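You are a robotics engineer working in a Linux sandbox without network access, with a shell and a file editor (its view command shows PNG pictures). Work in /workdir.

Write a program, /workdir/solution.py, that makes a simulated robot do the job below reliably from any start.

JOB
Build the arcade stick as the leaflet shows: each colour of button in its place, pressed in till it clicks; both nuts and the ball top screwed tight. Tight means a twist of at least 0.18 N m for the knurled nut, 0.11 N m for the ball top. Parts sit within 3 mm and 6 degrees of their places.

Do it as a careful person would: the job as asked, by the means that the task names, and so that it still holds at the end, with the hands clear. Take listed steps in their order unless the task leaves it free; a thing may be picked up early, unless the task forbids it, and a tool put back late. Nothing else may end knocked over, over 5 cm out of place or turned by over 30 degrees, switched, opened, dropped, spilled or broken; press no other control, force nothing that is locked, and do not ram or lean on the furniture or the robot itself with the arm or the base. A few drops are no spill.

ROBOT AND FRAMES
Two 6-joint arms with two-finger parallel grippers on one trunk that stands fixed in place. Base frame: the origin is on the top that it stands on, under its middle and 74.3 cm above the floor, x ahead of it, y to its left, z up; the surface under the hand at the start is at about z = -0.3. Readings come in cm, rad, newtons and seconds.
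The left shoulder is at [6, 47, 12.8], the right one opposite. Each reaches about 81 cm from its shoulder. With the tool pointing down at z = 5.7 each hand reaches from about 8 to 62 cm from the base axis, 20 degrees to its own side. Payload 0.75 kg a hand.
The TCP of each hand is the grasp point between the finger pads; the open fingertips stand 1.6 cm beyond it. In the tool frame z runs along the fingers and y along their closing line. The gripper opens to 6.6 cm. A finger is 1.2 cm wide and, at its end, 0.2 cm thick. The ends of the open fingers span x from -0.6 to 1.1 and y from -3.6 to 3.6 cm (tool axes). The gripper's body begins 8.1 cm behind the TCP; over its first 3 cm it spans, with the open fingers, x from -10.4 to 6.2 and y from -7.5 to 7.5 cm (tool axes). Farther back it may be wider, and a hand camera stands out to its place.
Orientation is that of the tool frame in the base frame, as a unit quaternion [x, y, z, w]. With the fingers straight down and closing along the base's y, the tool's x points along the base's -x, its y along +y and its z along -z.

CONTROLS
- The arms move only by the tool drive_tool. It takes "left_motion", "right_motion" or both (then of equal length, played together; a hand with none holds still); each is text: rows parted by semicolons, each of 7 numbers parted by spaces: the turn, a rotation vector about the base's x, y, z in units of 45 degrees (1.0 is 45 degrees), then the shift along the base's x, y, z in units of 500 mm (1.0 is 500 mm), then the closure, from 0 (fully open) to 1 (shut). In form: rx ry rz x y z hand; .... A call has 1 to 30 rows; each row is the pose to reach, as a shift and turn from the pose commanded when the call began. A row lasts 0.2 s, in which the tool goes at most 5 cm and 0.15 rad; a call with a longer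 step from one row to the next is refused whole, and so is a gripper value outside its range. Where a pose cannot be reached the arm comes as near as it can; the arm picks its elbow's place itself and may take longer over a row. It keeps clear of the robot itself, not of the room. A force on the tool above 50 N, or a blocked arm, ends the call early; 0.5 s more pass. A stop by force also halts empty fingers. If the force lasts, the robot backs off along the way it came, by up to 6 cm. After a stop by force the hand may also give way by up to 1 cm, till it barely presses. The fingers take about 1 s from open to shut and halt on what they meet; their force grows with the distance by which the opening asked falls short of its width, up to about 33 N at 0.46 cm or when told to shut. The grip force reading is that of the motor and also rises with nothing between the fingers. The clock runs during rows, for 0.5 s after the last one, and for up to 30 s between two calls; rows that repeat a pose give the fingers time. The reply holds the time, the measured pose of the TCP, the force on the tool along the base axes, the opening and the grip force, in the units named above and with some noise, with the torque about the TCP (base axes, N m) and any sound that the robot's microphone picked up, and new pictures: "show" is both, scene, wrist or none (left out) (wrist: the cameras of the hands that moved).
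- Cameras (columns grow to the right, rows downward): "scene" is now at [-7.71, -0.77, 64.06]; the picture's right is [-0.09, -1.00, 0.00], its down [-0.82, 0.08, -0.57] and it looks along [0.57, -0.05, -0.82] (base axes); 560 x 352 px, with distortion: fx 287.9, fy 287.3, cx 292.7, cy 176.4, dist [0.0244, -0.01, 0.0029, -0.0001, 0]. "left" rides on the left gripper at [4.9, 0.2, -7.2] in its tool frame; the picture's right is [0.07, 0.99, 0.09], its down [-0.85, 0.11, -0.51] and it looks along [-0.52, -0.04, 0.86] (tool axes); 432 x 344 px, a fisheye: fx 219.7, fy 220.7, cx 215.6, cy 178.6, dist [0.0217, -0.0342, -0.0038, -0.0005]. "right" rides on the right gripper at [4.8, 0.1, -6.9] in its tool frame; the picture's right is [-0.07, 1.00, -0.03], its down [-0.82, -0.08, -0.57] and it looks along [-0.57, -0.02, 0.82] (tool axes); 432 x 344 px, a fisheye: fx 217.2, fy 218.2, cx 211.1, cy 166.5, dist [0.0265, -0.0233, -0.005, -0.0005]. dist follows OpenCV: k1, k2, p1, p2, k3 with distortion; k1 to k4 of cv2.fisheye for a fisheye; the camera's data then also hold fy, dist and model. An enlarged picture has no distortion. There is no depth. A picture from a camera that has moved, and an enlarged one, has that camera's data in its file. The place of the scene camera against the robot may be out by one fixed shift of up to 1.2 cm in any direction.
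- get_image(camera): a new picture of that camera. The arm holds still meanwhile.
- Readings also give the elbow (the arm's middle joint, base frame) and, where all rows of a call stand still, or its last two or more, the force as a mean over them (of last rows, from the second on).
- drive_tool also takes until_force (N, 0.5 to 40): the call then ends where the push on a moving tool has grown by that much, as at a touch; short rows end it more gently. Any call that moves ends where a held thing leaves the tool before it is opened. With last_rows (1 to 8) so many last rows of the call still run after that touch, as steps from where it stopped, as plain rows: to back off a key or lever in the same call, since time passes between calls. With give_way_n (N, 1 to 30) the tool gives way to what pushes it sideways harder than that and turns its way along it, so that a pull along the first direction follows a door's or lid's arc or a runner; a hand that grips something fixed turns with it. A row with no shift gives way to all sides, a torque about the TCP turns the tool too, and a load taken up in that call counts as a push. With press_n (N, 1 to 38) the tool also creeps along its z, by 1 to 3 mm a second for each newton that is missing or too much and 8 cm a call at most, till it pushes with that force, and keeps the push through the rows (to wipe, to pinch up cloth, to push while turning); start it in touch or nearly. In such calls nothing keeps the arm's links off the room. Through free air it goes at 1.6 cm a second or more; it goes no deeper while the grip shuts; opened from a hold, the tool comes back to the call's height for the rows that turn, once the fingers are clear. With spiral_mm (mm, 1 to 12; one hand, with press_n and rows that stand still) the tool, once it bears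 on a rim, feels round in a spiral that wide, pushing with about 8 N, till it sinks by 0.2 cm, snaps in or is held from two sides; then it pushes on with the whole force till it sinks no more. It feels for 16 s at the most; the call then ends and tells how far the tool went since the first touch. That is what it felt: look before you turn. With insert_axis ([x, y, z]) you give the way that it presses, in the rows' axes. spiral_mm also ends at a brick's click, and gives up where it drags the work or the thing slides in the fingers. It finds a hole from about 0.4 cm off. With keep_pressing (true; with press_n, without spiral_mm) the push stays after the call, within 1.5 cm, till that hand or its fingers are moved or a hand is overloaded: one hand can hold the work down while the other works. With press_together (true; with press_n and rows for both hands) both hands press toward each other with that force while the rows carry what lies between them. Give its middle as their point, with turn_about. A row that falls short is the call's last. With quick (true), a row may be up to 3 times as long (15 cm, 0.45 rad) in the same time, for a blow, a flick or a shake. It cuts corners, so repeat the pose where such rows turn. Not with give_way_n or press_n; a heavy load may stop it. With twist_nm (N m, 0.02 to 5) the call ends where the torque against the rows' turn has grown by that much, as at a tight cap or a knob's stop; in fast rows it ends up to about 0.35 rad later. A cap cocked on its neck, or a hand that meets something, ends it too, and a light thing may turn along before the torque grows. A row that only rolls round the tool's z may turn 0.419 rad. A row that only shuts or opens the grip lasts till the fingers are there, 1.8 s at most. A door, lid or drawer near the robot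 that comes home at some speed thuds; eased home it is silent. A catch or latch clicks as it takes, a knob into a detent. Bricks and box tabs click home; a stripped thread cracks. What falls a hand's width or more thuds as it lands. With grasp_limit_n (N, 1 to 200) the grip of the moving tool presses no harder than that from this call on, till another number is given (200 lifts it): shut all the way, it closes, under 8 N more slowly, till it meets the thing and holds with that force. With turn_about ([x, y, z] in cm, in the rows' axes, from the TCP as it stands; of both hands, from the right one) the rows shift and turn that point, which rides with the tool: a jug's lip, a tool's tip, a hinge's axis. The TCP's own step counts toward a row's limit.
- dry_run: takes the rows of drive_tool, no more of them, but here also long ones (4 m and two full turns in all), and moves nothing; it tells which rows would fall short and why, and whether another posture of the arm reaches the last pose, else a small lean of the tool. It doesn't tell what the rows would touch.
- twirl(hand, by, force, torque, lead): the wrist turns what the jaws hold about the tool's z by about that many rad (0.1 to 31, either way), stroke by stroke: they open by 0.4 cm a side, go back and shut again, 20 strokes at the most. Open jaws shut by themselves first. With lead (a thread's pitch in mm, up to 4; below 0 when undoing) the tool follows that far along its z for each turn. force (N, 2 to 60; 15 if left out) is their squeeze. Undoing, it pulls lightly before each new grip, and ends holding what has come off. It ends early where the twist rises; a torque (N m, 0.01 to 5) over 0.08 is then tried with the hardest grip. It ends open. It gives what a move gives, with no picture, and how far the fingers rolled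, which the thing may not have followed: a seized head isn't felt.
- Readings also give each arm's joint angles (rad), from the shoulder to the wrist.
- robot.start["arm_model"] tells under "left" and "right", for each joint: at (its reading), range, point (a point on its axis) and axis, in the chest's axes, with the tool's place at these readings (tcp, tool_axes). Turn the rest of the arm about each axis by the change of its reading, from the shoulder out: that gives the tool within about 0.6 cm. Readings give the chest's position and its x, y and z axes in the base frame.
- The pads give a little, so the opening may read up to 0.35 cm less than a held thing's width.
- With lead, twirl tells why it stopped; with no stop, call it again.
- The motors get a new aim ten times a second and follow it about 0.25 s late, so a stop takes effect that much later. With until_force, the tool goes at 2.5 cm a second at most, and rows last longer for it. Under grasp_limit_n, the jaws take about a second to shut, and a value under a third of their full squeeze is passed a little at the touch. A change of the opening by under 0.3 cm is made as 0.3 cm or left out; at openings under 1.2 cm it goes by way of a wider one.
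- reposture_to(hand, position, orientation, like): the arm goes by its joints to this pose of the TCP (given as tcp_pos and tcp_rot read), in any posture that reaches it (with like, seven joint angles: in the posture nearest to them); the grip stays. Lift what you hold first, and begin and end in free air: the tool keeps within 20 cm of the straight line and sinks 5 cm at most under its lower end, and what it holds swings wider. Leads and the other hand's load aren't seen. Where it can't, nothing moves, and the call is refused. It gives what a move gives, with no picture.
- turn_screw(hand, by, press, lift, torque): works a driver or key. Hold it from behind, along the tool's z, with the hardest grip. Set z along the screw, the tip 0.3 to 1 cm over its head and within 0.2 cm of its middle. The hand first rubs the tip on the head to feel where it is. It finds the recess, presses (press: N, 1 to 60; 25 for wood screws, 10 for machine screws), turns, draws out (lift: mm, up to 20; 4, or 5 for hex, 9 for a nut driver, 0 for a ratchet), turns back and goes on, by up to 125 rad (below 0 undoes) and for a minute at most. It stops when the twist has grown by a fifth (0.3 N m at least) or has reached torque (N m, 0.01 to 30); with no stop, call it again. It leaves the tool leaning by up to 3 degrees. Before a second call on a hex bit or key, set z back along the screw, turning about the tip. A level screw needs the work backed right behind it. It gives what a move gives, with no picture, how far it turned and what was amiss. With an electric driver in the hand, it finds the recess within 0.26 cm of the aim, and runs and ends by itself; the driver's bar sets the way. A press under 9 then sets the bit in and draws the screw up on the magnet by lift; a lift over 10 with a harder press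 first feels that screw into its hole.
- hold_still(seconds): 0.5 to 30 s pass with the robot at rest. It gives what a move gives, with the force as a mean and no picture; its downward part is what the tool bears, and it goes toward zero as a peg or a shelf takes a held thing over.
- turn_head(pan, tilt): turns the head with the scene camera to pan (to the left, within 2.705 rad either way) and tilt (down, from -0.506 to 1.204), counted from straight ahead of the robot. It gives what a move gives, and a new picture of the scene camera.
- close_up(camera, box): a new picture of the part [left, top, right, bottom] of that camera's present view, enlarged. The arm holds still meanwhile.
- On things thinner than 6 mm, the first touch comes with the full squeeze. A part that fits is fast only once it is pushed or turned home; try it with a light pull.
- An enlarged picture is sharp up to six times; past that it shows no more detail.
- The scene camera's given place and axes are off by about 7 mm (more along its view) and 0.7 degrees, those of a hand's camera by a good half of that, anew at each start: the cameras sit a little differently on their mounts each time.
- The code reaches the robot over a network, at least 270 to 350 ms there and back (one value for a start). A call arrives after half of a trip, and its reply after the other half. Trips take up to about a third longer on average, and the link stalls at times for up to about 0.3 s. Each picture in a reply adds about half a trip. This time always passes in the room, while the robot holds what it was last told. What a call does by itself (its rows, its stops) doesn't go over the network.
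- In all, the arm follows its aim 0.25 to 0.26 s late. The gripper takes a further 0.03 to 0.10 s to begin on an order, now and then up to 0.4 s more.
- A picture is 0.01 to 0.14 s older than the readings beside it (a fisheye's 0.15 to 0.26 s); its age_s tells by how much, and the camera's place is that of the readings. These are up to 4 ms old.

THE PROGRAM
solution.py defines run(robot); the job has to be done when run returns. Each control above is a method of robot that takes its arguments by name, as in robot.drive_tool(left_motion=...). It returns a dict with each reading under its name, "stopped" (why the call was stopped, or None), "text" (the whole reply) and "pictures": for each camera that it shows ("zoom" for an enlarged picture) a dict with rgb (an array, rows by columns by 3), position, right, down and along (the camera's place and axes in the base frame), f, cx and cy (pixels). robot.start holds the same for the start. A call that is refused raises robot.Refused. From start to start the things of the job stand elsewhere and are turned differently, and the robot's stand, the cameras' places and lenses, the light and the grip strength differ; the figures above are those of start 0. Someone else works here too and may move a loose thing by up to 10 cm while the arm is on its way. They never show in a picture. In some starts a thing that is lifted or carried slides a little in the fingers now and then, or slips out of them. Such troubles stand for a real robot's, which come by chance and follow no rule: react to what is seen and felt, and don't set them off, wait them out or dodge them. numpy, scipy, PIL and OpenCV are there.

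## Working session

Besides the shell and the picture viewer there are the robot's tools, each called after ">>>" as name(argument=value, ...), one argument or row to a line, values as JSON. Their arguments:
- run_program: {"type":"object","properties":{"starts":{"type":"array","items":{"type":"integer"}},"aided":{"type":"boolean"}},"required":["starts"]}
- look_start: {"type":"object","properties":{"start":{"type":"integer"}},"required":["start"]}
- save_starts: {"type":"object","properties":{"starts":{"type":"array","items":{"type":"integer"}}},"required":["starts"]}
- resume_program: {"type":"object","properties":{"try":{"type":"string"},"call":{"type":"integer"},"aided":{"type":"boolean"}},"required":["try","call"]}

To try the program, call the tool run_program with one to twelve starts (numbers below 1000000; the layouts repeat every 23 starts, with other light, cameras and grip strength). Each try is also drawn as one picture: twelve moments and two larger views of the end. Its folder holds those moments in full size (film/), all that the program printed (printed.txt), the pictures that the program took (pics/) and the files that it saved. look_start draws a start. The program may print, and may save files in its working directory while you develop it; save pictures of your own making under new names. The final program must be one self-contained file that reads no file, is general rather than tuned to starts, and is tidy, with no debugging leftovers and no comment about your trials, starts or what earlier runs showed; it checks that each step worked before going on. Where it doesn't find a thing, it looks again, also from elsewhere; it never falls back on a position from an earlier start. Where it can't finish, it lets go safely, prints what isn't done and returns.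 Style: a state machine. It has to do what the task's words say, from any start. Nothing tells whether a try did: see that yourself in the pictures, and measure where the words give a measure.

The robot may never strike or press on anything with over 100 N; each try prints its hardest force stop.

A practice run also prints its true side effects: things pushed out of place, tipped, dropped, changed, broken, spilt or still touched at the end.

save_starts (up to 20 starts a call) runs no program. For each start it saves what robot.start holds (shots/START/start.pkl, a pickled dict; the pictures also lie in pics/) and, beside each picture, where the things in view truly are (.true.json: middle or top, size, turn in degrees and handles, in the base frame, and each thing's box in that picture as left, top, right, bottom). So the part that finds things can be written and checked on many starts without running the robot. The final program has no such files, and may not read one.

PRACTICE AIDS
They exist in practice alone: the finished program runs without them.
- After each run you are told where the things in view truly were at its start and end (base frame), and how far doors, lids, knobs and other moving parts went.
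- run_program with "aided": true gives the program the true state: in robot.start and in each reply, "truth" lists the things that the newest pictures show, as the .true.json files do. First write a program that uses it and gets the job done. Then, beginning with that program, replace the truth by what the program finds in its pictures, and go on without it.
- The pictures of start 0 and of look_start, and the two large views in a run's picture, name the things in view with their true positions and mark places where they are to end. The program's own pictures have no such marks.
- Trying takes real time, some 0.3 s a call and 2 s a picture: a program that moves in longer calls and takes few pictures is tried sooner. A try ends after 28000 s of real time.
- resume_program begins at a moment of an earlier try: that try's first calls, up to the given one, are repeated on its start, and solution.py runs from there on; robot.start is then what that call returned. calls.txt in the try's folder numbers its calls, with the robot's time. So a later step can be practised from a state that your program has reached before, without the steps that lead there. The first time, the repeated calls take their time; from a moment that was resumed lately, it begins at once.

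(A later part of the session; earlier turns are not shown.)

```bash
cd /workdir && cat src/62_handling.py src/70_job.py
```

```text
# --------------------------------------------------------------------------
# Handling one part, from the table to its seat
# --------------------------------------------------------------------------

DIP = 0.006
PRESS_FORCES = (12.0, 22.0, 29.0, 35.0)


class Handling:
    """Carries out a plan. While the part is held, grip is its pose in the tool's frame."""

    def __init__(self, bench, plan):
        self.bench, self.plan = bench, plan
        self.arm, self.part, self.step, self.kind = plan.arm, plan.part, plan.step, plan.part.kind
        self.width = self.kind.width * bench.scale
        self.grip = None

    @property
    def holding(self):
        return self.grip is not None and self.arm.closure == 1 and self.arm.opening > 0.4 * self.width

    @property
    def held(self):
        return self.arm.tool @ self.grip

    def approach(self):
        """Hovers over the part and looks at it. Tells whether it still lies as planned."""
        arm, part, plan = self.arm, self.part, self.plan
        arm.open_to(FULL_OPENING)
        travel(arm, shifted(plan.source @ plan.hold, Z * hover_lift(part, self.bench.scale)), self.bench.obstacles())
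        seen = self.bench.sight_part(arm.look(part.middle, 0.65), part, plan.source)
        if seen is None:
            self.bench.loose.remove(part)
            return False
        moved = step_between(plan.source, seen.frame)
        part.frame = plan.source = seen.frame
        return length(moved[:2]) < 1.2 and abs(moved[5]) < 0.25

    def take(self):
        arm, part, plan = self.arm, self.part, self.plan
        goal = plan.source @ plan.hold
        goal = shifted(goal, Z * max(self.bench.table + 0.05 - lowest_tip(goal), 0))
        clear = carry(plan.source, Z * part.shape.height)[2] + 0.4 - lowest_tip(goal)
        opening = min(self.width + 1.4, FULL_OPENING)
        arm.open_to(opening)
        settle(arm, shifted(goal, Z * clear), min(0.25, (opening - self.width) / 4), 0.3)
        settle(arm, goal, 0.15, 0.1 if part.shape.height < 1.6 else 0.2, tries=4)
        self.grip = inverse(arm.tool) @ plan.source
        self.grip[1, 3] = 0.0
        arm.grip(0)
        if abs(arm.opening + 0.15 - self.width) > 0.4:
            self.grip = None
            raise Setback(f"the fingers did not close on the {self.kind.name}")
        self.bench.loose.remove(part)
        rise(arm, goal[2, 3] + hover_lift(part, self.bench.scale))
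        self.sight_held(arm.look(carry(self.held, Z), 0.6))

    def sight_held(self, view):
        """Finds how the part sits in the fingers."""
        if not self.holding:
            raise Setback(f"the {self.kind.name} has left the fingers")
        twist = 0.1 if self.kind is STICK else 0.01 if self.kind.period else 1e-4
        fit = track(view, self.part.shape, self.held, (0.2, 0.1, 0.15, 0.02, 0.06, twist), 0.6, level=False)
        self.grip = inverse(self.arm.tool) @ fit.frame
        return fit

    def sight(self):
        """Finds the part and the case in one picture, so that the camera's errors cancel out."""
        view = self.arm.look(carry(self.arm.tool, [-0.5, 0, 2.5]), 0.72)
        self.sight_held(view)
        self.bench.sight_case(view, [(self.part.shape, self.held)])

    def carry_to(self, goal):
        hull = carry(self.grip, np.vstack([piece.hull()[::4] for piece in self.part.shape.solids]))
        travel(self.arm, goal, self.bench.obstacles(), np.c_[hull, np.zeros(len(hull))])

    def seat(self, height):
        """The pose that the part is to have when its foot is at a height over the panel."""
        seat = self.bench.seat(self.step, height)
        yaw = yaw_of(inverse(seat) @ self.plan.target)
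        return nudged(seat, (0, 0, 0, 0, 0, yaw - wrap(yaw, self.kind.period) if self.kind.period else yaw))

    def tool_at(self, height):
        return self.seat(height) @ inverse(self.grip)

    def offset(self):
        """What the part lacks to stand over its seat (x, y, yaw), and the height of its foot."""
        held = self.held
        height = (inverse(self.seat(0)) @ held)[2, 3] / self.bench.scale
        seat = self.seat(height)
        yaw = yaw_of(inverse(held) @ seat) if self.kind.period else 0.0
        return np.r_[(seat - held)[:2, 3], yaw], height

    def insert(self):
        """Brings the part down into its seat as far as the fingers allow."""
        arm, step = self.arm, self.step
        self.carry_to(self.tool_at(step.entry + 1.1))
        self.sight()
        if step.entry not in step.ledges:
            settle(arm, self.tool_at(step.entry + 0.4), 0.15, 0.3)
        for ledge in step.ledges:
            if self.offset()[1] > ledge + 0.7:
                settle(arm, self.tool_at(ledge + 0.4), 0.2, 0.2, tries=3)
                self.sight()
            if self.kind is GATE:
                self.centre_over(ledge, tries=20)
                return
            self.centre_over(ledge, tries=4)
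            self.feel_past(ledge)
        if self.kind not in TWISTS:
            arm.move(self.tool_at(lowest_held(step)), 0.6, touching=True)

    def centre_over(self, ledge, tries):
        """Brings the part to rest right over its seat, with its foot all but down at a ledge."""
        for attempt in range(tries):
            miss, height = self.offset()
            centred = length(miss * [1, 1, self.part.shape.core]) < 0.04 + 0.002 * attempt
            if height < ledge + (0.12 if centred else -0.12):
                return
            self.arm.sink(self.held[:3, 3], miss, DIP * np.clip((height - ledge - 0.08) / 0.3, 0, 1), touching=False)

    def feel_past(self, ledge):
        """Lets the part sink past a ledge, and sways it while it rests there."""
        stalls = 0
        while stalls < 7:
            miss, height = self.offset()
            if height < ledge - 0.4:
                return
            self.arm.sink(self.held[:3, 3], miss, DIP * min(1 + 0.3 * stalls, 2), 0.05 * stalls * (stalls > 1))
            stalls = stalls + 1 if self.offset()[1] > height - 0.08 else 0
        raise Setback(f"the {self.kind.name} catches on its way in")

    def let_go(self, height):
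        """Opens the fingers, and lifts the TCP to a height."""
        self.arm.grip(self.width + 0.8)
        self.grip = None
        rise(self.arm, height)

    def leave_seat(self):
        self.let_go(self.tool_at(self.step.entry + 1.1)[2, 3])

    def set_down(self):
        """Stands the part on the table."""
        goal = self.plan.target @ inverse(self.grip)
        goal = shifted(goal, Z * max(self.bench.table - lowest_tip(goal), 0))
        self.carry_to(shifted(goal, 2 * Z))
        settle(self.arm, shifted(goal, 0.5 * Z), 0.4, 0.2)
        self.arm.move(shifted(goal, -0.15 * Z), 0.3, touching=True)
        held = self.held
        self.part.frame = upright([*held[:2, 3], self.bench.table], yaw_of(held))
        self.bench.loose.append(self.part)
        self.let_go(goal[2, 3] + hover_lift(self.part, self.bench.scale))

    def press(self):
        """Presses the button with the shut fingers, harder and harder, and tells whether it clicked."""
        arm, clicks = self.arm, self.arm.link.clicks
        tip = np.array([0.22 - 0.5 * np.clip(arm.tool[2, 0] / 0.08, -1, 1), 0.0, FINGERTIP])
        cap = carry(self.seat(self.step.home + 0.2), Z * self.part.shape.height)
        touch = pose(cap - arm.tool[:3, :3] @ tip, arm.tool)
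        arm.grip(0)
        settle(arm, shifted(touch, 0.4 * Z), 0.2, 0.2)
        arm.move(shifted(touch, -0.2 * Z), 0.3, touching=True)
        for force in PRESS_FORCES:
            if arm.link.clicks == clicks:
                arm.push(carry(arm.tool, tip), force)
        rise(arm, touch[2, 3] + 2.0)
        return arm.link.clicks > clicks

    def screw(self):
        """Turns the part onto its thread, and tells whether it got tight."""
        for _ in range(3):
            text = self.arm.twirl(by=31, force=20, torque=TWISTS[self.kind], lead=1.0)
            if "twist" in text:
                return True
        return False

    def check(self):
        """How far over its home the part stands, or None if it is not at its seat."""
        self.arm.grip(FULL_OPENING)
        view = self.arm.look(self.seat(self.step.home)[:3, 3], 0.72)
        self.bench.sight_case(view, [(self.part.shape, self.seat(self.step.home))])
        seat = self.seat(self.step.home)
        spread = (0.08, 0.08, 0.3, 0.02, 0.02, 0.02 if self.kind.period else 1e-4)
        fit = max((refine(view, self.part.shape, shifted(seat, Z * height), spread)
                   for height in np.arange(-0.2, self.step.entry - self.step.home + 0.3, 0.2)),
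                  key=lambda fit: fit.support)
        return step_between(seat, fit.frame)[2] if fit.support > 0.45 else None


def lowest_tip(tool):
    return carry(tool, Fingers.BODY[:2])[:, 2].min()
# --------------------------------------------------------------------------
# The state machine
# --------------------------------------------------------------------------

# Where a hand looks at the case from: back from it, aside, height and roll.
CALIBRATION_VIEWS = ((20, 0, 24, 0), (6, -9, 21, 1.5), (9, 0, 14, 0), (6, 9, 21, -1.5), (14, 0, 31, 0), (27, 0, 16, 0))
TILES = [np.array([x, y, 0.0]) for y in (-48, -24, 0, 24, 48) for x in (8, 32, 56)]
PANEL_LEVEL = 4.8
MOST_SETBACKS = 6


class State(enum.Enum):
    FIND_CASE = "find_case"
    READ_LEAFLET = "read_leaflet"
    CALIBRATE = "calibrate"
    SURVEY = "survey"
    CHOOSE = "choose"
    SEARCH = "search"
    GRASP = "grasp"
    SET_DOWN = "set_down"
    INSERT = "insert"
    SCREW = "screw"
    CHECK = "check"
    PRESS = "press"
    RECOVER = "recover"
    FINISH = "finish"


class Job:
    """Each state has the method that its value names, which returns the next state."""

    def __init__(self, robot):
        self.link = Link(robot)
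        self.arms = [Arm(self.link, side) for side in ("left", "right")]
        self.head = Head(self.link)
        self.bench = self.first_sight = self.leaflet = self.handling = self.failed = None
        self.steps = None
        self.last_seen = None
        self.setbacks = self.searches = self.clicks = 0

    def run(self):
        state = State.FIND_CASE
        while state is not None:
            try:
                state = getattr(self, state.value)()
            except Setback as setback:
                print(f"{state.name}: {setback}")
                self.setbacks += 1
                if state is not State.RECOVER:
                    self.failed = state
                state = State.RECOVER if self.setbacks <= MOST_SETBACKS else State.FINISH

    def park_all(self, but=None):
        for arm in self.arms:
            if arm is not but:
                park(arm, self.bench.obstacles() if self.bench else [])

    def find_case(self):
        self.park_all()
        pan = (0.0, 0.4, -0.4)[self.setbacks % 3]
        guess, scale = guess_case(self.head.turn(pan, 1.03), PANEL_LEVEL)
        view = self.head.look(carry(guess, CASE_BODY.scaled(1.15 * scale).pieces[0].hull()))
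        fit = search_case(view, PANEL.scaled(scale), guess, 2.0)
        if fit.support < 0.4:
            raise Setback("the case is not to be seen")
        seen = inverse(view.pose) @ fit.frame
        self.first_sight = view, pose(seen[:3, 3] / scale, seen)
        farther = (PANEL_LEVEL - view.eye[2]) / (fit.frame[2, 3] - view.eye[2])
        case = upright(view.eye + (fit.frame[:3, 3] - view.eye) * farther, yaw_of(fit.frame))
        self.bench = Bench(self.arms, case, scale * farther)
        return State.READ_LEAFLET

    def read_leaflet(self):
        case = [(self.bench.body, self.bench.case)]
        for pan, tilt in ((0.0, 0.8), (0.55, 0.8), (-0.55, 0.8), (0.0, 0.5)):
            whole = self.head.turn(pan, tilt)
            cover_all(whole, case)
            for outline in blue_patches(whole, 60)[:4]:
                view = self.head.zoom(outline, 1.6)
                cover_all(view, case)
                paints, corners = read_drawing(view) or (None, None)
                if paints is None:
                    continue
                sheet, misfit = locate_sheet(view, corners, self.bench.table)
                if misfit < 5:
                    self.steps, self.leaflet = steps_for(paints), (view, corners)
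                    self.bench.fixtures.append(sheet)
                    return State.CALIBRATE
        raise Setback("the leaflet is not to be seen")

    def calibrate(self):
        calibration = Calibration(self.arms, self.bench.case, self.bench.scale)
        obstacles = self.bench.obstacles() + [(TABLE_TOP, pose(8 * Z))]
        for arm in self.arms:
            self.park_all(but=arm)
            calibration.sight_fingers(arm)
            sightings = 0
            for place in CALIBRATION_VIEWS:
                target = carry(calibration.case, 3 * X)
                tool = viewpoint(arm, target, *place, obstacles)
                if tool is not None:
                    posture = arm.chain.reach(tool)
                    arm.follow(arm.swing(arm.posture, posture) + [posture] * 2)
                    sightings += calibration.sight_case(arm, arm.look(target, 0.6))
            if sightings < 3:
                raise Setback(f"the {arm.side} hand does not see the case")
        view, seen = self.first_sight
        self.head.correct(view, calibration.case @ inverse(pose(seen[:3, 3] * calibration.scale, seen)))
        self.bench = Bench(self.arms, calibration.case, calibration.scale)
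        view, corners = self.leaflet
        self.bench.fixtures.append(locate_sheet(self.head.place(view), corners, self.bench.table)[0])
        return State.SURVEY

    def look_over(self, tiles):
        """Looks at squares of the table with the head, and then closely at what is new in them."""
        bench = self.bench
        self.park_all()
        for tile in tiles:
            view = self.head.look(tile + grid((-16, 19), (-17, 17), (bench.table,), 0)[:, :3])
            for part in bench.find(view, tile + grid((-8, 0, 8), (-8, 0, 8), (0,), 0)[:, :3], 4.5):
                if not bench.knows(part):
                    half = part.shape.radius + 3
                    view = self.head.look(part.middle + grid((-half, half), (-half, half), (-2, 4), 0)[:, :3])
                    bench.note(bench.find(view, [part.spot], 1.5))

    def look_behind_case(self):
        """Looks with the hands at the strip of table that the case hides from the head."""
        bench = self.bench
        for spot in carry(bench.case, Prism((20, 13.5), 0, 0, corner=4).scaled(bench.scale).ring(0)[::20]):
            spot[2] = bench.table
            if unit((spot - bench.case[:3, 3])[:2]) @ unit((bench.case[:3, 3] - self.head.whole.eye)[:2]) < -0.1:
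                continue
            arm = min(self.arms, key=lambda arm: length(spot - arm.chain.shoulder))
            tool = viewpoint(arm, spot, 2, 0, 18, 0, bench.obstacles())
            if tool is not None and not self.candidates():
                self.park_all(but=arm)
                arm.open_to(FULL_OPENING)
                travel(arm, tool, bench.obstacles())
                bench.note(bench.find(arm.look(spot, 0.55), spot + grid((-4, 4), (-4, 4), (0,), 0)[:, :3], 4.5))

    def survey(self):
        self.look_over(TILES)
        self.setbacks = 0
        return State.CHOOSE

    def candidates(self):
        return [part for part in self.bench.loose if (part.kind, part.paint) == (self.steps[0].kind, self.steps[0].paint)]

    def choose(self):
        if not self.steps:
            return State.FINISH
        step, parts = self.steps[0], self.candidates()
        if not parts:
            return State.SEARCH
        wanted = sum((other.kind, other.paint) == (step.kind, step.paint) for other in self.steps)
        parts = sorted(parts, key=lambda part: -part.merit)[:wanted]
        plan = cheapest(plan_fitting(self.bench, self.arms, part, step) for part in parts) \
            or cheapest(plan_hand_over(self.bench, self.arms, part, step) for part in parts)
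        if plan is None:
            raise Setback(f"no hand can bring the {step} to its place")
        self.handling = Handling(self.bench, plan)
        return State.GRASP

    def search(self):
        """Looks for a missing part, each time more widely."""
        self.searches += 1
        if self.last_seen is not None:
            self.look_over([self.last_seen * [1, 1, 0]])
            self.last_seen, self.searches = None, self.searches - 1
        elif self.searches == 1:
            self.look_behind_case()
        elif self.searches == 2:
            self.look_over(TILES)
        else:
            print(f"The {self.steps[0]} is not to be found.")
            return State.FINISH
        return State.CHOOSE

    def grasp(self):
        handling = self.handling
        self.park_all(but=handling.arm)
        if not handling.approach():
            self.last_seen = handling.part.spot
            raise Setback(f"the {self.steps[0]} is not where it was")
        handling.take()
        return State.INSERT if handling.step else State.SET_DOWN

    def set_down(self):
        self.handling.set_down()
        return State.CHOOSE

    def insert(self):
        self.clicks = self.link.clicks
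        self.handling.insert()
        if self.handling.kind in TWISTS:
            return State.SCREW
        self.handling.leave_seat()
        return State.CHECK

    def screw(self):
        self.handling.screw()
        self.handling.leave_seat()
        return State.CHECK

    def check(self):
        height = self.handling.check()
        if self.handling.kind in BUTTONS and self.link.clicks == self.clicks:
            return State.PRESS
        return self.step_done()

    def press(self):
        self.handling.press()
        return self.step_done()

    def step_done(self):
        step = self.steps.pop(0)
        self.bench.fitted[step] = inverse(self.bench.case) @ self.bench.seat(step)
        self.setbacks = self.searches = 0
        return State.CHOOSE

    def recover(self):
        """Gets the hand clear after a setback, and decides where to take the work up again."""
        handling = self.handling
        if handling is None or self.failed in (State.CHOOSE, State.SEARCH):
            return self.failed
        if handling.holding:
            rise(handling.arm, handling.arm.tool[2, 3] + 2.5)
            return State.INSERT if handling.step else State.SET_DOWN
        handling.let_go(handling.arm.tool[2, 3] + 3.0)
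        return State.SEARCH if self.last_seen is not None and handling.part not in self.bench.loose else State.CHOOSE

    def finish(self):
        try:
            self.park_all()
        except Setback as setback:
            print(f"The hands stay where they are: {setback}")
        if self.steps is None:
            print("Not done: the whole build.")
        elif self.steps:
            print("Not done:", ", ".join(map(str, self.steps)))
        else:
            print("The arcade stick is built.")


def run(robot):
    Job(robot).run()
```

```bash
cd /workdir && cat exp/dev.py exp/trace.py exp/pick.py exp/e10.py exp/mkresume.py exp/L.sh exp/P.py; ls; ls runs 2>/dev/null | tail -20
```

```text
# ---- development logging (appended only in test builds)
import pickle, time
np.set_printoptions(precision=2, suppress=True, linewidth=200)
_LOG=open('log.txt','w'); _REC=open('rec.pkl','wb'); _T0=time.time(); TAG=['']; NCALL=[0]; LINK=[None]
def log(*a):
    print('%4d %6.1f'%(NCALL[0],LINK[0].readings['time_s'] if LINK[0] else 0),*a,file=_LOG); _LOG.flush()
def rec(kind,**k):
    pickle.dump(dict(kind=kind,n=NCALL[0],tag=TAG[0],**k),_REC); _REC.flush()
_call=Link.call
def _logged_call(self,control,**arguments):
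    LINK[0]=self
    r=_call(self,control,**arguments); NCALL[0]+=1
    extra=[l for l in r['text'].split('\n') if l and not l.startswith(('left_','right_','chest','head','time_s','left joints','right joints')) and 'f, cx' not in l and not l.startswith('stops so far')]
    if extra: log('  >>',control,extra)
    rec('call',control=control,args={k:v for k,v in arguments.items() if 'motion' not in k},pics={c:{k:v for k,v in p.items() if k!='rgb'} for c,p in r['pictures'].items()},
        truth=r.get('truth') if r['pictures'] else None,st={k:v for k,v in self.readings.items() if k.startswith(('left_','right_','time'))})
    return r
Link.call=_logged_call
_follow=Arm.follow
def _logged_follow(self,path,*a,**o):
    q0=self.posture; s0=self.slack.copy(); r=_follow(self,path,*a,**o)
    rec('move',side=self.side,q0=q0,s0=s0,path=np.array(path),q1=self.posture,s1=self.slack.copy(),goal=self.chain.forward(path[-1]),got=self.tool)
    return r
Arm.follow=_logged_follow
_place=Arm.place
def _logged_place(self,view):
    v=_place(self,view); rec('view',side=self.side,pose=v.pose,tool=self.tool,opening=self.opening); return v
Arm.place=_logged_place

_hplace=Head.place
def _logged_hplace(self,view):
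    v=_hplace(self,view); rec('sview',pose=v.pose); return v
Head.place=_logged_hplace
# ---- development tracing of the state machine
import traceback
MM=np.array([10,10,10,57,57,57])
def fmt(v): return '['+' '.join('%.1f'%x for x in v)+']'
def wrapm(cls,name,fn):
    old=getattr(cls,name); setattr(cls,name,lambda self,*a,**k: fn(old,self,*a,**k))
JOB=[None]; TRUTH={}
def _state(name):
    def f(old,self):
        JOB[0]=self; LINK[0]=self.link; TAG[0]=name
        try: r=old(self)
        except Setback as e: log('SETBACK',name,e); raise
        b=self.bench
        if name in('survey','search'):
            log(name,len(b.loose),'; '.join('%s-%s %d (%d,%d)'%(p.kind.name[:4],p.paint[:3],100*p.merit,*p.spot[:2]) for p in b.loose))
        if name=='calibrate':
            log('calibrated scale %.3f table %.2f'%(b.scale,b.table),[s.paint[:3] for s in self.steps[:10]]); rec('cal',fix=np.eye(4),case=b.case,scale=b.scale)
            if 'PICK' in globals(): self.steps=[self.steps[i] for i in PICK]
        if name=='choose' and r is State.GRASP:
            p=self.handling.plan; log('STEP',self.steps[0],p.arm.side,'cost %.1f lean %.2f'%(p.cost,math.pi-tilt_of(p.hold)),'' if p.step else 'RELAY','r %.0f %.0f'%tuple(length((f[:3,3]-p.arm.chain.shoulder)[:2]) for f in(p.source,p.target)))
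        if name=='choose': snapshot(self)
        return r
    return f
def snapshot(j):
    b=j.bench
    rec('snap',case=b.case,scale=b.scale,table=b.table,sheet=(b.fixtures[-1][0].pieces[0].half[0]/22,b.fixtures[-1][1]),loose=[(p.kind.name,p.paint,p.frame,p.merit) for p in b.loose],
        steps=[(s.kind.name,s.paint,s.place) for s in j.steps],fitted=[(s.kind.name,s.paint,s.place) for s in b.fitted],head=(j.head.shift,j.head.twist),
        arms=[(a.offsets,a.mount_error,a.slack,a.closure) for a in j.arms])
for _s in State: wrapm(Job,_s.value,_state(_s.value))
def _sp(old,self,view,part,frame):
    r=old(self,view,part,frame); log('  hover',r and '%.2f %s'%(r.merit,fmt(step_between(frame,r.frame)*MM))); rec('fit',what='hover',name=part.kind.name,frame=r.frame if r else frame); return r
wrapm(Bench,'sight_part',_sp)
def _sh(old,self,view):
    g=self.grip; r=old(self,view); log('  held %.2f'%r.support,fmt(step_between(g,self.grip)*MM),'open %.2f/%.2f'%(self.arm.opening,self.width)); rec('fit',what='held',name=self.kind.name,frame=r.frame); return r
wrapm(Handling,'sight_held',_sh)
def _sc(old,self,view,*a,**k):
    c=self.case; r=old(self,view,*a,**k); log('  case %.2f %d'%(r.support,r.count),fmt(step_between(c,self.case)*MM)); rec('fit',what='case',name='case',frame=r.frame); return r
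wrapm(Bench,'sight_case',_sc)
def true_offset(h):
    T=h.arm.link.readings.get('truth') or []; c=[t for t in T if 'case' in t['name']]
    if not c or not h.step: return ''
    seat=h.seat(0)[:3,3]; me=[t for t in T if t['name'][-4:]==h.kind.name[-4:] or t['name'][:5]==h.kind.name[:5]]
    me=[t for t in me if length((t['centre']-seat)[:2])<2.5]
    return ' '.join('TRUE %s z %s tilt %s'%(fmt((np.array(t['centre'])-c[0]['centre']-(seat-h.bench.case[:3,3]))[:2]*10),t.get('foot_top_z'),t.get('tilt')) for t in me)
def off():
    h=JOB[0].handling
    if h is None or h.grip is None or h.step is None: return ''
    m,z=h.offset(); return 'miss %s z %.2f'%(fmt(m*[10,10,57]),z)
def _si(old,self): r=old(self); log('  sight',off(),true_offset(self)); return r
wrapm(Handling,'sight',_si)
def _sk(old,self,point,miss,dip,sway=0.0,touching=True): r=old(self,point,miss,dip,sway,touching); log('    %s %.0f'%('sink' if touching else 'trim',dip*1e3)+(' sway %.1f'%(sway*10) if sway else ''),off(),'F %.0f'%self.force[2]); return r
wrapm(Arm,'sink',_sk)
def _pu(old,self,point,force):
    t=self.tool; c=self.link.clicks; r=old(self,point,force); log('    push',force,fmt(self.force),fmt((self.tool-t)[:3,3]*10),'CLICK'*(self.link.clicks-c)); return r
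wrapm(Arm,'push',_pu)
def _tw(old,self,**k):
    t=self.tool; r=old(self,**k); log('    twirl',k,fmt(step_between(t,self.tool)*MM),'open',self.opening,'M',self._read('moment')); return r
wrapm(Arm,'twirl',_tw)
def _ck(old,self): r=old(self); log('  CHECK',r if r is None else '%.2f'%r,'panel z %.2f'%self.bench.case[2,3],true_offset(self)); return r
wrapm(Handling,'check',_ck)
def _ls(old,self): log('  release',off()); return old(self)
wrapm(Handling,'leave_seat',_ls)
_settle=settle
def settle(arm,goal,*a,**k):
    n=NCALL[0]; r=_settle(arm,goal,*a,**k); log('    settle',NCALL[0]-n,fmt((arm.tool-goal)[:3,3]*10)); return r
def run(robot):
    rec('start0',start=dict(robot.start))
    try: Job(robot).run()
    except Exception: log('CRASH',traceback.format_exc()[-600:]); print('CRASH')
    log('real time %.0f'%(time.time()-_T0))
PICK=[0,2,10,11,12,13,14,15,16,17]
def tru(j,h):
    h.arm.look(); T=j.link.readings['truth']; seat=h.seat(0)[:3,3]
    return [(t['name'][:4],t['yaw'],t['foot_top_z'][0],t['tilt']) for t in T if 'case' in t['name'] or (t['name']==h.kind.name and length((t['centre']-seat)[:2])<2.5)]
def roll(arm,by,step,**o):
    n=int(abs(by)/step)+1; z=arm.chain.forward(arm.joints+arm.slack)[:3,2]; q=arm.joints
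    rows=[(*(z*by*min(i+1,n)/n/(math.pi/4)),0,0,0,arm.closure) for i in range(min(n+2,30))]
    r=arm.link.call('drive_tool',**{arm.side+'_motion':'; '.join(' '.join('%.6f'%v for v in row) for row in rows)},**o)
    if r['stopped']: arm.slack=np.zeros(6)
    else: arm.slack[:5]-=(arm.joints-q)[:5]
    log('   roll %.2f got %.2f'%(by,(arm.joints-q)[5]),'Mz',arm._read('moment')[2],'F',fmt(arm.force),'tool',fmt((arm.tool[:3,3]+arm.tool[:3,2]-JOB[0].handling.seat(0)[:3,3])*10)); return r
def experiment(j):
    j.choose(); j.grasp(); j.insert(); h=j.handling; arm=h.arm
    for i in range(4): arm.sink(h.held[:3,3],h.offset()[0]*0,.01)
    log(tru(j,h))
    for s in range(14):
        r=roll(arm,2.4+arm.joints[5],.2,twist_nm=.1); log(tru(j,h))
        if r['stopped'] and s: break
        arm.grip(h.width+.8); roll(arm,-2.4+arm.joints[5],.4)
        p=carry(arm.tool,Z); arm.sink(p,np.r_[(h.seat(0)[:3,3]-p)[:2],0],0.0,touching=False); arm.grip(0); log('   open',arm.opening)
        arm.sink(carry(arm.tool,Z),np.zeros(3),.004)
    arm.grip(h.width+.8); roll(arm,-1.0+arm.joints[5],.4); arm.grip(0)
    for i in range(16):
        roll(arm,.04 if i<10 else .1,.02); log(tru(j,h))
    h.leave_seat(); h.check()
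"""mkresume.py run call -> exp/resume.py (append last in the build)"""
import sys,pickle,base64,zlib,numpy as np
from lib import recs
run,n=sys.argv[1],int(sys.argv[2]); R=recs(run); S=[r for r in R if r['kind']=='snap' and r['n']==n][-1]
st=[r for r in R if r['kind']=='start0']
st=st[0]['start'] if st else pickle.load(open('/workdir/shots/%s/start.pkl'%run.split('start')[1],'rb'))
for p in st['pictures'].values(): p['rgb']=np.zeros_like(p['rgb'])
blob=base64.b64encode(zlib.compress(pickle.dumps((st,S)))).decode()
open('/workdir/exp/resume.py','w').write('''import base64,zlib
def restore(robot):
    st,S=pickle.loads(zlib.decompress(base64.b64decode(%r))); now=robot.start; robot.start=st; j=Job(robot); j.link.readings.update(now); LINK[0]=j.link; JOB[0]=j
    for a,v in zip(j.arms,S['arms']): a.offsets,a.mount_error,a.slack,a.closure=v
    j.head.shift,j.head.twist=S['head']; b=j.bench=Bench(j.arms,S['case'],S['scale']); b.table=S['table']; b.fixtures.append((SHEET.scaled(S['sheet'][0]),S['sheet'][1]))
    K={k.name:k for k in KINDS}; b.loose=[Part(K[k],p,b.shapes[K[k]],f,m) for k,p,f,m in S['loose']]
    def step(k,p,place):
        s=[s for s in steps_for(['x']*10) if s.kind.name==k and s.place==place][0]; s.paint=p; return s
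    j.steps=[step(*s) for s in S['steps']]
    for s in S['fitted']: s=step(*s); b.fitted[s]=inverse(b.case)@b.seat(s)
    j.head.turn(0,1.0); rec('start0',start=st); rec('cal',fix=np.eye(4),case=b.case,scale=b.scale)
    return j
def run(robot):
    try:
        j=restore(robot); j.find_case=lambda: State.CHOOSE
        experiment(j) if 'experiment' in globals() else j.run()
    except Exception: log('CRASH',traceback.format_exc()[-600:]); print('CRASH')
'''%blob)
#!/bin/bash
# L.sh run from to [exclude]: compact log between call numbers
sed -E 's/^ *([0-9]+) +[0-9.]+ +/\1 /; s/-0\.0([] ])/0\1/g; s/([[ ])0\.0([] ])/\10\2/g' /workdir/runs/$1/log.txt | awk -v a=$2 -v b=$3 '$1>=a && $1<=b' | grep -Ev "${4:-XXXX}" | cut -c1-${W:-200}
"""P.py run:n,n,... [run:n...] -> pics/a.png with fits drawn; env C=cols, K=scale, RAW=1"""
from lib import *
ims=[]
for arg in sys.argv[1:]:
    run,ns=arg.split(':'); R=recs(run); sc=[r['scale'] for r in R if r['kind'] in('cal','snap')]; sc=sc[0] if sc else 1; ns=[int(n) for n in ns.split(',')]
    V=views([r for r in R if r['n'] in ns or r['kind']=='cal'])
    for v in V:
        it=[((PANEL if r['name']=='case' else [k for k in KINDS if k.name==r['name']][0].shape).scaled(sc),r['frame']) for r in R if r['kind']=='fit' and r['n']==v.n]
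        im=overlay(v,[] if os.environ.get('RAW') else it,k=float(os.environ.get('K',1)),dim=False); cv2.putText(im,'%s:%d'%(run[4:],v.n),(4,14),0,.45,(255,255,0),1); ims.append(im)
mont(ims,int(os.environ.get('C',3)),'a')
build.sh
exp
pics
runs
shots
solution.py
src
start0
011_start5
011_start6
011_start7
011_start8
012_start3
012_start6
013_start29
013_start6
014_start11
014_start12
014_start13
014_start14
014_start3
014_start6
015_start12
015_start13
015_start3
015_start6
016_start12
017_start12
```

```bash
cd /workdir && cat exp/mock.py; cat exp/lib.py | head -80; cat exp/v.py
```

```text
"""crude kinematic stand-in for the robot: python3 mock.py START [event ...]; runs /workdir/solution.py in /tmp/mock/START"""
import sys,os,json,pickle,math,numpy as np,cv2
N=int(sys.argv[1]); EV=sys.argv[2:]; d='/tmp/mock/%d'%N; os.makedirs(d,exist_ok=True); os.chdir(d)
exec(compile(open('/workdir/solution.py').read(),'/workdir/solution.py','exec'),globals())
RGB=dict(red=(200,30,30),orange=(235,120,25),yellow=(230,200,30),green=(30,160,60),blue=(30,110,220),plain=(225,225,225),black=(25,25,25))
class Thing:
    def __init__(s,kind,paint,frame,scale): s.kind,s.paint,s.frame,s.shape,s.step,s.clicked=kind,paint,frame,kind.shape.scaled(scale),None,False
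class Mock:
    class Refused(Exception): pass
    def __init__(s):
        st=pickle.load(open('/workdir/shots/%d/start.pkl'%N,'rb')); s.start=st; s.rng=np.random.default_rng(N); s.t=0; s.n=0; s.grips=0
        import glob; T=json.load(open(glob.glob('/workdir/shots/%d/pics/*scene.true.json'%N)[0]))['things']
        c=[t for t in T if 'case' in t['name']][0]; s.scale=max(c['size'][:2])/32; s.table=c['foot_top_z'][0]
        s.case=upright([*c['centre'][:2],s.table+5.2*s.scale],math.radians(c['yaw'])); s.things=[]
        s.paints=['orange','blue','green','yellow','red','plain','red','plain','yellow','green']; s.steps=steps_for(s.paints)
        s.sheet=pose((70,-20,s.table),turn(Z*-math.pi/2)@turn(X*(math.pi/2-SHEET_LEAN)))
        T=[t for t in T if t is not c]; todo=[]
        for k in s.steps[::-1]:
            t=next((t for t in T if t['name'].replace('arcade ','')==k.kind.name),None)
            if t: T.remove(t); s.things.append(Thing(k.kind,k.paint,upright([*t['centre'][:2],t['foot_top_z'][0]],math.radians(t['yaw'])),s.scale))
            else: todo.append(k)
        for k in todo: s.things.append(Thing(k.kind,k.paint,s.free([28,-25 if k.kind in BUTTONS else 28],18),s.scale))
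        s.K={h:Kinematics(st['arm_model'][h],st['chest position']) for h in('left','right')}; s.q={}; s.cmd={}; s.aim={}; s.w={}; s.held={}; s.mount={}; s.lens={}
        for h,K in s.K.items():
            s.q[h]=s.aim[h]=np.array(st[h+'_joint angles'])[MOVING_JOINTS]; s.cmd[h]=K.forward(s.q[h]); s.w[h]=6.6; s.held[h]=None
            s.lens[h]=View(st['pictures'][h]); s.mount[h]=inverse(s.cmd[h])@s.lens[h].told
        s.lens['scene']=View(st['pictures']['scene']); s.eye=s.lens['scene'].told
    def free(s,c,r):
        while True:
            p=np.r_[c+s.rng.uniform(-r,r,2),s.table]
            if clearance((p[None]+Z,np.array([4.5])),[(t.shape,t.frame) for t in s.things]+[(CASE_BODY,s.case)]+TRUNK)>0 and length(np.abs(p[:2])-[6,47])>16: return upright(p,s.rng.uniform(0,6))
    def tool(s,h): return s.K[h].forward(s.q[h])
    def reply(s,text='',pics=None,stopped=None):
        s.n+=1; r=dict(time_s=s.t,text=text,pictures=pics or {},stopped=stopped)
        for h in s.K:
            T=s.tool(h); r.update({h+'_tcp_pos':T[:3,3].round(2).tolist(),h+'_tcp_rot':Rotation.from_matrix(T[:3,:3]).as_quat().round(4).tolist(),h+'_joint angles':np.insert(s.q[h],2,0).round(3).tolist(),h+'_gripper_width':round(s.w[h],2),h+'_ft_force':[0,0,0],h+'_moment':[0,0,0],h+'_grip_force':0})
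        return r
    def drop(s,h):
        t=s.held[h][0]; s.held[h]=None; p=carry(inverse(s.case),t.frame[:3,3])/s.scale
        t.step=next((k for k in s.steps if k.kind is t.kind and length(p[:2]-k.place)<.4),None)
        t.frame=upright(carry(s.case,np.r_[t.step.place,t.step.home]*s.scale) if t.step else [*t.frame[:2,3],s.table],yaw_of(t.frame))
    def drive_tool(s,left_motion=None,right_motion=None,**o):
        h='left' if left_motion else 'right'; rows=np.array([r.split() for r in (left_motion or right_motion).split(';')],float); c0=s.cmd[h]; K=s.K[h]; text=''; s.t+=1.1+.2*len(rows)
        for r in rows:
            c=pose(c0[:3,3]+50*r[3:6],turn(r[:3]*math.pi/4)@c0[:3,:3]); e=step_between(s.cmd[h],c)
            if length(e[:3])>5 or length(e[3:])>(.419 if length(e[3:5])<.002 else .15) or len(rows)>30: raise s.Refused('step')
            s.cmd[h]=c; a=K.solve(c,s.aim[h])
            if a is None: text+='\nunreachable aim'; continue
            s.aim[h]=a; out=length((s.tool(h)[:3,3]-K.shoulder)[:2]); b=np.array([2.2,6.5+.265*out,8,2.2,3,2])*1e-3; a=a+s.rng.normal(0,.0006,6)*(length(e)>1e-6)
            q=np.clip(s.q[h],a-b,a+b); T=K.forward(q); deep=0
            for t in s.things:
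                tip=carry(inverse(t.frame),carry(s.tool(h),Z*1.6))
                if t.step and t.kind in BUTTONS and s.w[h]<.3 and length(tip[:2])<1.4:
                    deep=t.frame[2,3]+t.shape.height-lowest_tip(T)
                    if deep>1.2 and not t.clicked: t.clicked=True; text+='\nheard: snap'
            if s.held[h] and s.held[h][0].kind in TWISTS:
                p=carry(inverse(s.case),(T@s.held[h][1])[:3,3])/s.scale
                deep=max([k.entry-.2-p[2] for k in s.steps if k.kind is s.held[h][0].kind and length(p[:2]-k.place)<.5 and not s.held[h][0].step]+[0])
            if deep>0 and T[2,3]<s.tool(h)[2,3]: q=s.q[h]+(q-s.q[h])*max(0,1-deep/(s.tool(h)[2,3]-T[2,3]))
            s.q[h]=q; T=s.tool(h); w=6.6*(1-r[6])
            if s.held[h]:
                t,g=s.held[h]; t.frame=T@g
                if w>s.w[h]: s.drop(h)
                elif 'slip%d'%s.grips in EV and length(e[:3])>2.5:
                    s.held[h]=None; t.frame=s.free(t.frame[:2,3],9); s.w[h]=0; s.cmd[h]=T; return s.reply('the held thing left',stopped='the held thing left the tool')
                else: continue
            for t in s.things:
                m=carry(inverse(T),carry(t.frame,Z*(t.kind.tips*s.scale+.8))); tw=t.kind.width*s.scale-.2
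                if w<tw<s.w[h] and abs(m[0])<1 and abs(m[1])<.8 and abs(m[2]-.8)<.6:
                    g=inverse(T)@t.frame; g[1,3]=0; s.held[h]=(t,g); w=tw; s.grips+=1
            s.w[h]=w
        for t in s.things:
            if 'move%d'%s.grips in EV and not s.held[h] and not t.step and length((t.frame-s.tool(h))[:2,3])<1.5 and s.tool(h)[2,3]<13: EV.remove('move%d'%s.grips); t.frame=s.free(t.frame[:2,3],8)
        return s.reply(text)
    def twirl(s,hand,by,force=15,torque=None,lead=None):
        if s.held[hand]: s.drop(hand)
        s.w[hand]+=.8; s.cmd[hand]=s.tool(hand); s.t+=40; return s.reply('the twist reached the torque: tight')
    def hold_still(s,seconds): return s.reply()
    def picture(s,P,base):
        p=dict(base,position=P[:3,3],right=P[:3,0],down=P[:3,1],along=P[:3,2]); v=View(p); im=np.full(v.rgb.shape,165,'u1')
        def fill(pts,col):
            if carry(inverse(P),pts)[:,2].min()>.5: cv2.fillConvexPoly(big,cv2.convexHull(np.rint(((v.project(pts)+.5)*3-.5)).astype('i4')),[float(x) for x in col])
        def prism(pc,F,col,floor=-99):
            col=np.array(col,float)
            if isinstance(pc,Sphere): return fill(carry(F,pc.edges(carry(inverse(F),v.eye))[0]),col)
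            if pc.top<floor-1: return
            if pc.solid: fill(carry(F,np.vstack([pc.ring(min(max(pc.bottom,floor),pc.top)),pc.ring(pc.top)])),col*.55)
            fill(carry(F,pc.ring(pc.top if carry(inverse(F),v.eye)[2]>pc.top else pc.bottom)),col*(1 if pc.solid else .3))
        big=cv2.resize(im,None,fx=3,fy=3); S=s.case@np.diag([s.scale]*3+[1])
        prism(SHEET.pieces[0],s.sheet,(235,235,235)); D=s.sheet@pose(DRAWING_MIDDLE)@np.diag([DRAWING_SCALE]*3+[1]); fill(carry(D,np.c_[PANEL_CORNERS,np.zeros(4)]),(45,55,120))
        for at,n in zip(SMALL_HOLES+LARGE_HOLES,s.paints): fill(carry(D,Prism(1.4,0,0,at=at).ring(0)),np.array(INKS[n])*225)
        def case():
            prism(CASE_BODY.pieces[0],S,(50,65,150))
            for pc in PANEL.pieces[1:]:
                if pc.stripe:
                    for dr,col in((.09,(230,150,60)),(-.09,(50,65,150)),(-.37,(10,10,10))): fill(carry(S,Prism(pc.half[0]+dr,0,0,at=pc.at).ring(0)),col)
                else: fill(carry(S,pc.ring(0)),(15,15,15))
        def part(t):
            for pc in t.shape.pieces: prism(pc,t.frame,RGB[t.paint],s.case[2,3]-t.frame[2,3] if t.step else -99)
        inhand=[x[0] for x in s.held.values() if x]
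        for t in s.things:
            if not t.step and t not in inhand: part(t)
        case()
        for t in sorted(s.things,key=lambda t:t.frame[2,3]+50*(t in inhand)):
            if t.step or t in inhand or not CASE_BODY.pieces[0].hides(carry(inverse(s.case),t.frame[None,:3,3]+Z)/s.scale,carry(inverse(s.case),v.eye)/s.scale)[0]: part(t)
        for h in s.K:
            for f in Fingers(s.w[h]).both(Fingers.BODY[:8]): fill(carry(s.tool(h),f),(40,40,40))
        p['rgb']=np.clip(cv2.resize(big,im.shape[1::-1],interpolation=cv2.INTER_AREA)+s.rng.normal(0,2,im.shape),0,255).astype('u1')
        if os.environ.get('PICS'): cv2.imwrite('%03d.png'%(s.n+1),p['rgb'][...,::-1])
        return p
    def turn_head(s,pan,tilt):
        s.eye=pose(s.eye[:3,3],turn(Z*pan)@turn(Y*tilt)@np.array([[0,0,1],[-1,0,0],[0,-1,0.]])); s.t+=2
        return s.reply(pics={'scene':s.picture(s.eye,s.start['pictures']['scene'])})
    def close_up(s,camera,box):
        L=s.lens[camera]; L.pose=s.eye if camera=='scene' else s.tool(camera)@s.mount[camera]; l,t,r,b=box; s.t+=.6
        a,e1,e2=L.rays(np.array([[(l+r)/2,(t+b)/2],[l,(t+b)/2],[r,(t+b)/2]])); W,H=(560,350) if camera=='scene' else (432,432)
        P=pose(L.eye,turn_between(L.pose[:3,2],a)@L.pose[:3,:3])
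        return s.reply(pics={'zoom':s.picture(P,dict(rgb=np.zeros((H,W,3)),f=W/2/math.tan(math.acos(e1@e2)/2),cx=W/2,cy=H/2))})
_sf=Calibration.sight_fingers
def _nofingers(self,arm): _sf(self,arm); a,m,_,w=self.finger_sightings.pop(); self.finger_sightings.append((a,m,m,w)); self._solve()
Calibration.sight_fingers=_nofingers
m=Mock(); run(m)
print('MOCK',N,'calls',m.n,'time %.0f'%m.t,'seated',sum(bool(t.step and t.step.paint==t.paint) for t in m.things),'clicked',sum(t.clicked for t in m.things))
import glob,sys
PIXEL_ORIGIN=0.0
for f in sorted(glob.glob('/workdir/src/*.py')):
    exec(compile(open(f).read(),f,'exec'),globals())
from v import *
np.set_printoptions(precision=2, suppress=True, linewidth=170)
def tool_of(st,h): return pose(st[h+'_tcp_pos'],Rotation.from_quat(st[h+'_tcp_rot']).as_matrix())
def overlay(v,items,k=1,crop=None,dim=True):
    im=np.clip(v.rgb,0,255).astype('u1').copy()
    if dim: im[v.clear==0]=im[v.clear==0]*0.7+np.array([0,40,0])
    im=cv2.resize(im,None,fx=k,fy=k,interpolation=cv2.INTER_CUBIC); A=[]
    for sh,fr in items:
        _,px,_,_=outline_in(v,sh,fr); px=px[v.shows(px)]; A.append(px)
        for p in px: cv2.circle(im,tuple(np.rint(((p+.5)*k-.5)*16).astype(int).tolist()),10,(0,255,255),-1,cv2.LINE_AA,4)
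    if crop and len(A[0]):
        c=(A[0].min(0)+A[0].max(0))/2*k; r=int((A[0].max(0)-A[0].min(0)).max()*.62*k)
        im=cv2.resize(cv2.getRectSubPix(im,(2*r,2*r),tuple(map(float,c))),(crop,crop),interpolation=cv2.INTER_AREA)
    return im
def geofit(make,x0,obs,sig,reaches=(5,4,3,2,2)):
    """obs: list of [view, frame, scale, spread, prior]; fits the shape parameters over all views (Schur on the poses)"""
    x=np.array(x0,float); n=len(x)
    for reach in reaches:
        H=np.diag(1/np.broadcast_to(sig,n)**2.); g=-H@(x-x0); base=make(x); var=[make(x+1e-3*e) for e in np.eye(n)]
        for o in obs:
            v,fr,s,spread,prior=o[:5]; sh=base.scaled(s) if s else base
            o[1]=fr=refine(v,sh,fr,spread,prior,(reach,reach)).frame
            P,px,nm,stp=outline_in(v,sh,fr); ok=v.shows(px); P,px,nm,stp=P[ok],px[ok],nm[ok],stp[ok]
            if len(P)<12: continue
            miss,cl=edge_offsets(v,px,nm,stp,reach,v.pixels_per_cm(carry(fr,P.mean(0))))
            Jp=((np.array([v.project(carry(nudged(fr,e),P)) for e in 1e-4*np.eye(6)])-px)*nm).sum(2).T/1e-4
            Jx=[]
            for b in var:
                _,q,_,_=outline_in(v,b.scaled(s) if s else b,fr); d=px[:,None]-q[None]; j=(d**2).sum(2).argmin(1); e=q[j]-px
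                Jx.append(np.where(np.linalg.norm(e,axis=1)<.2,(e*nm).sum(1),0)/1e-3)
            Jx=np.array(Jx).T; w=cl/(1+(miss/(.5*reach))**2)**2; S=np.diag(1/np.array(spread,float)**2)
            A=Jp.T@(Jp*w[:,None])+S; B=Jx.T@(Jp*w[:,None]); Ai=np.linalg.inv(A)
            H=H+Jx.T@(Jx*w[:,None])-B@Ai@B.T; g=g+Jx.T@(w*miss)-B@Ai@(Jp.T@(w*miss)-S@step_between(prior,fr))
        x=x+np.linalg.solve(H,g)
    return x,np.sqrt(np.diag(np.linalg.inv(H)))
def recs(run):
    d=glob.glob('/workdir/runs/%s'%run)[0]; out=[]
    with open(d+'/rec.pkl','rb') as f:
        while True:
            try: out.append(pickle.load(f))
            except Exception: break
    files=iter(sorted(glob.glob(d+'/pics/*_zoom.png'),key=lambda f:int(f.split('/')[-1].split('_')[0])))
    for r in out:
        r['dir']=d
        if r['kind']=='call' and 'zoom' in r['pics']: r['file']=next(files,None)
    return out
def view_of(r,cam='zoom'):
    p=dict(r['pics'][cam]); p['rgb']=np.array(Image.open(r['file']).convert('RGB')); return View(p)
def views(R,tag=None):
    """all pictures of a run with the poses that the program gave them"""
    sp={r['n']:r['pose'] for r in R[::-1] if r['kind']=='sview'}
    placed={r['n']:r for r in R if r['kind']=='view'}; fix=[r['fix'] for r in R if r['kind']=='cal']; out=[]
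    for r in R:
        if r['kind']=='call' and 'zoom' in r['pics'] and (tag is None or r['tag'].startswith(tag)):
            v=view_of(r); v.r=r; v.n=r['n']; v.tag=r['tag']
            if r['n'] in placed:
                p=placed[r['n']]; v.pose=p['pose']; v.tool=p['tool']; v.opening=p['opening']; v.side=p['side']
                for f in Fingers(p['opening']).both(Fingers.BODY): v.cover(carry(p['tool'],f))
            elif r['n'] in sp: v.pose=sp[r['n']]
            elif fix: v.pose=fix[0]@v.told
            out.append(v)
    return out
import os
if os.path.exists('/workdir/pics/a.png') and not os.environ.get('KEEP'): os.remove('/workdir/pics/a.png')
def scene_pics(d): return [np.array(Image.open(f).convert('RGB')) for f in sorted(glob.glob(d+'/pics/*_scene.png'))]
import pickle,numpy as np,cv2,glob
from PIL import Image
def load(d): return pickle.load(open(glob.glob('/workdir/runs/%s/data.pkl'%d)[0],'rb'))
def mont(ims,cols,name='a',scale=1.0,labels=None):
    ims=[np.ascontiguousarray(i if i.ndim==3 else np.dstack([i]*3)).astype(np.uint8).copy() for i in ims]
    if scale!=1: ims=[cv2.resize(i,None,fx=scale,fy=scale,interpolation=cv2.INTER_AREA if scale<1 else cv2.INTER_CUBIC) for i in ims]
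    if labels:
        for i,l in zip(ims,labels):
            cv2.putText(i,str(l),(3,13),0,0.45,(0,0,0),3); cv2.putText(i,str(l),(3,13),0,0.45,(255,255,0),1)
    h=max(i.shape[0] for i in ims);w=max(i.shape[1] for i in ims)
    rows=(len(ims)+cols-1)//cols
    out=np.zeros((rows*h,cols*w,3),np.uint8)
    for k,i in enumerate(ims): out[k//cols*h:k//cols*h+i.shape[0],k%cols*w:k%cols*w+i.shape[1]]=i
    Image.fromarray(out).save('/workdir/pics/%s.png'%name)
```

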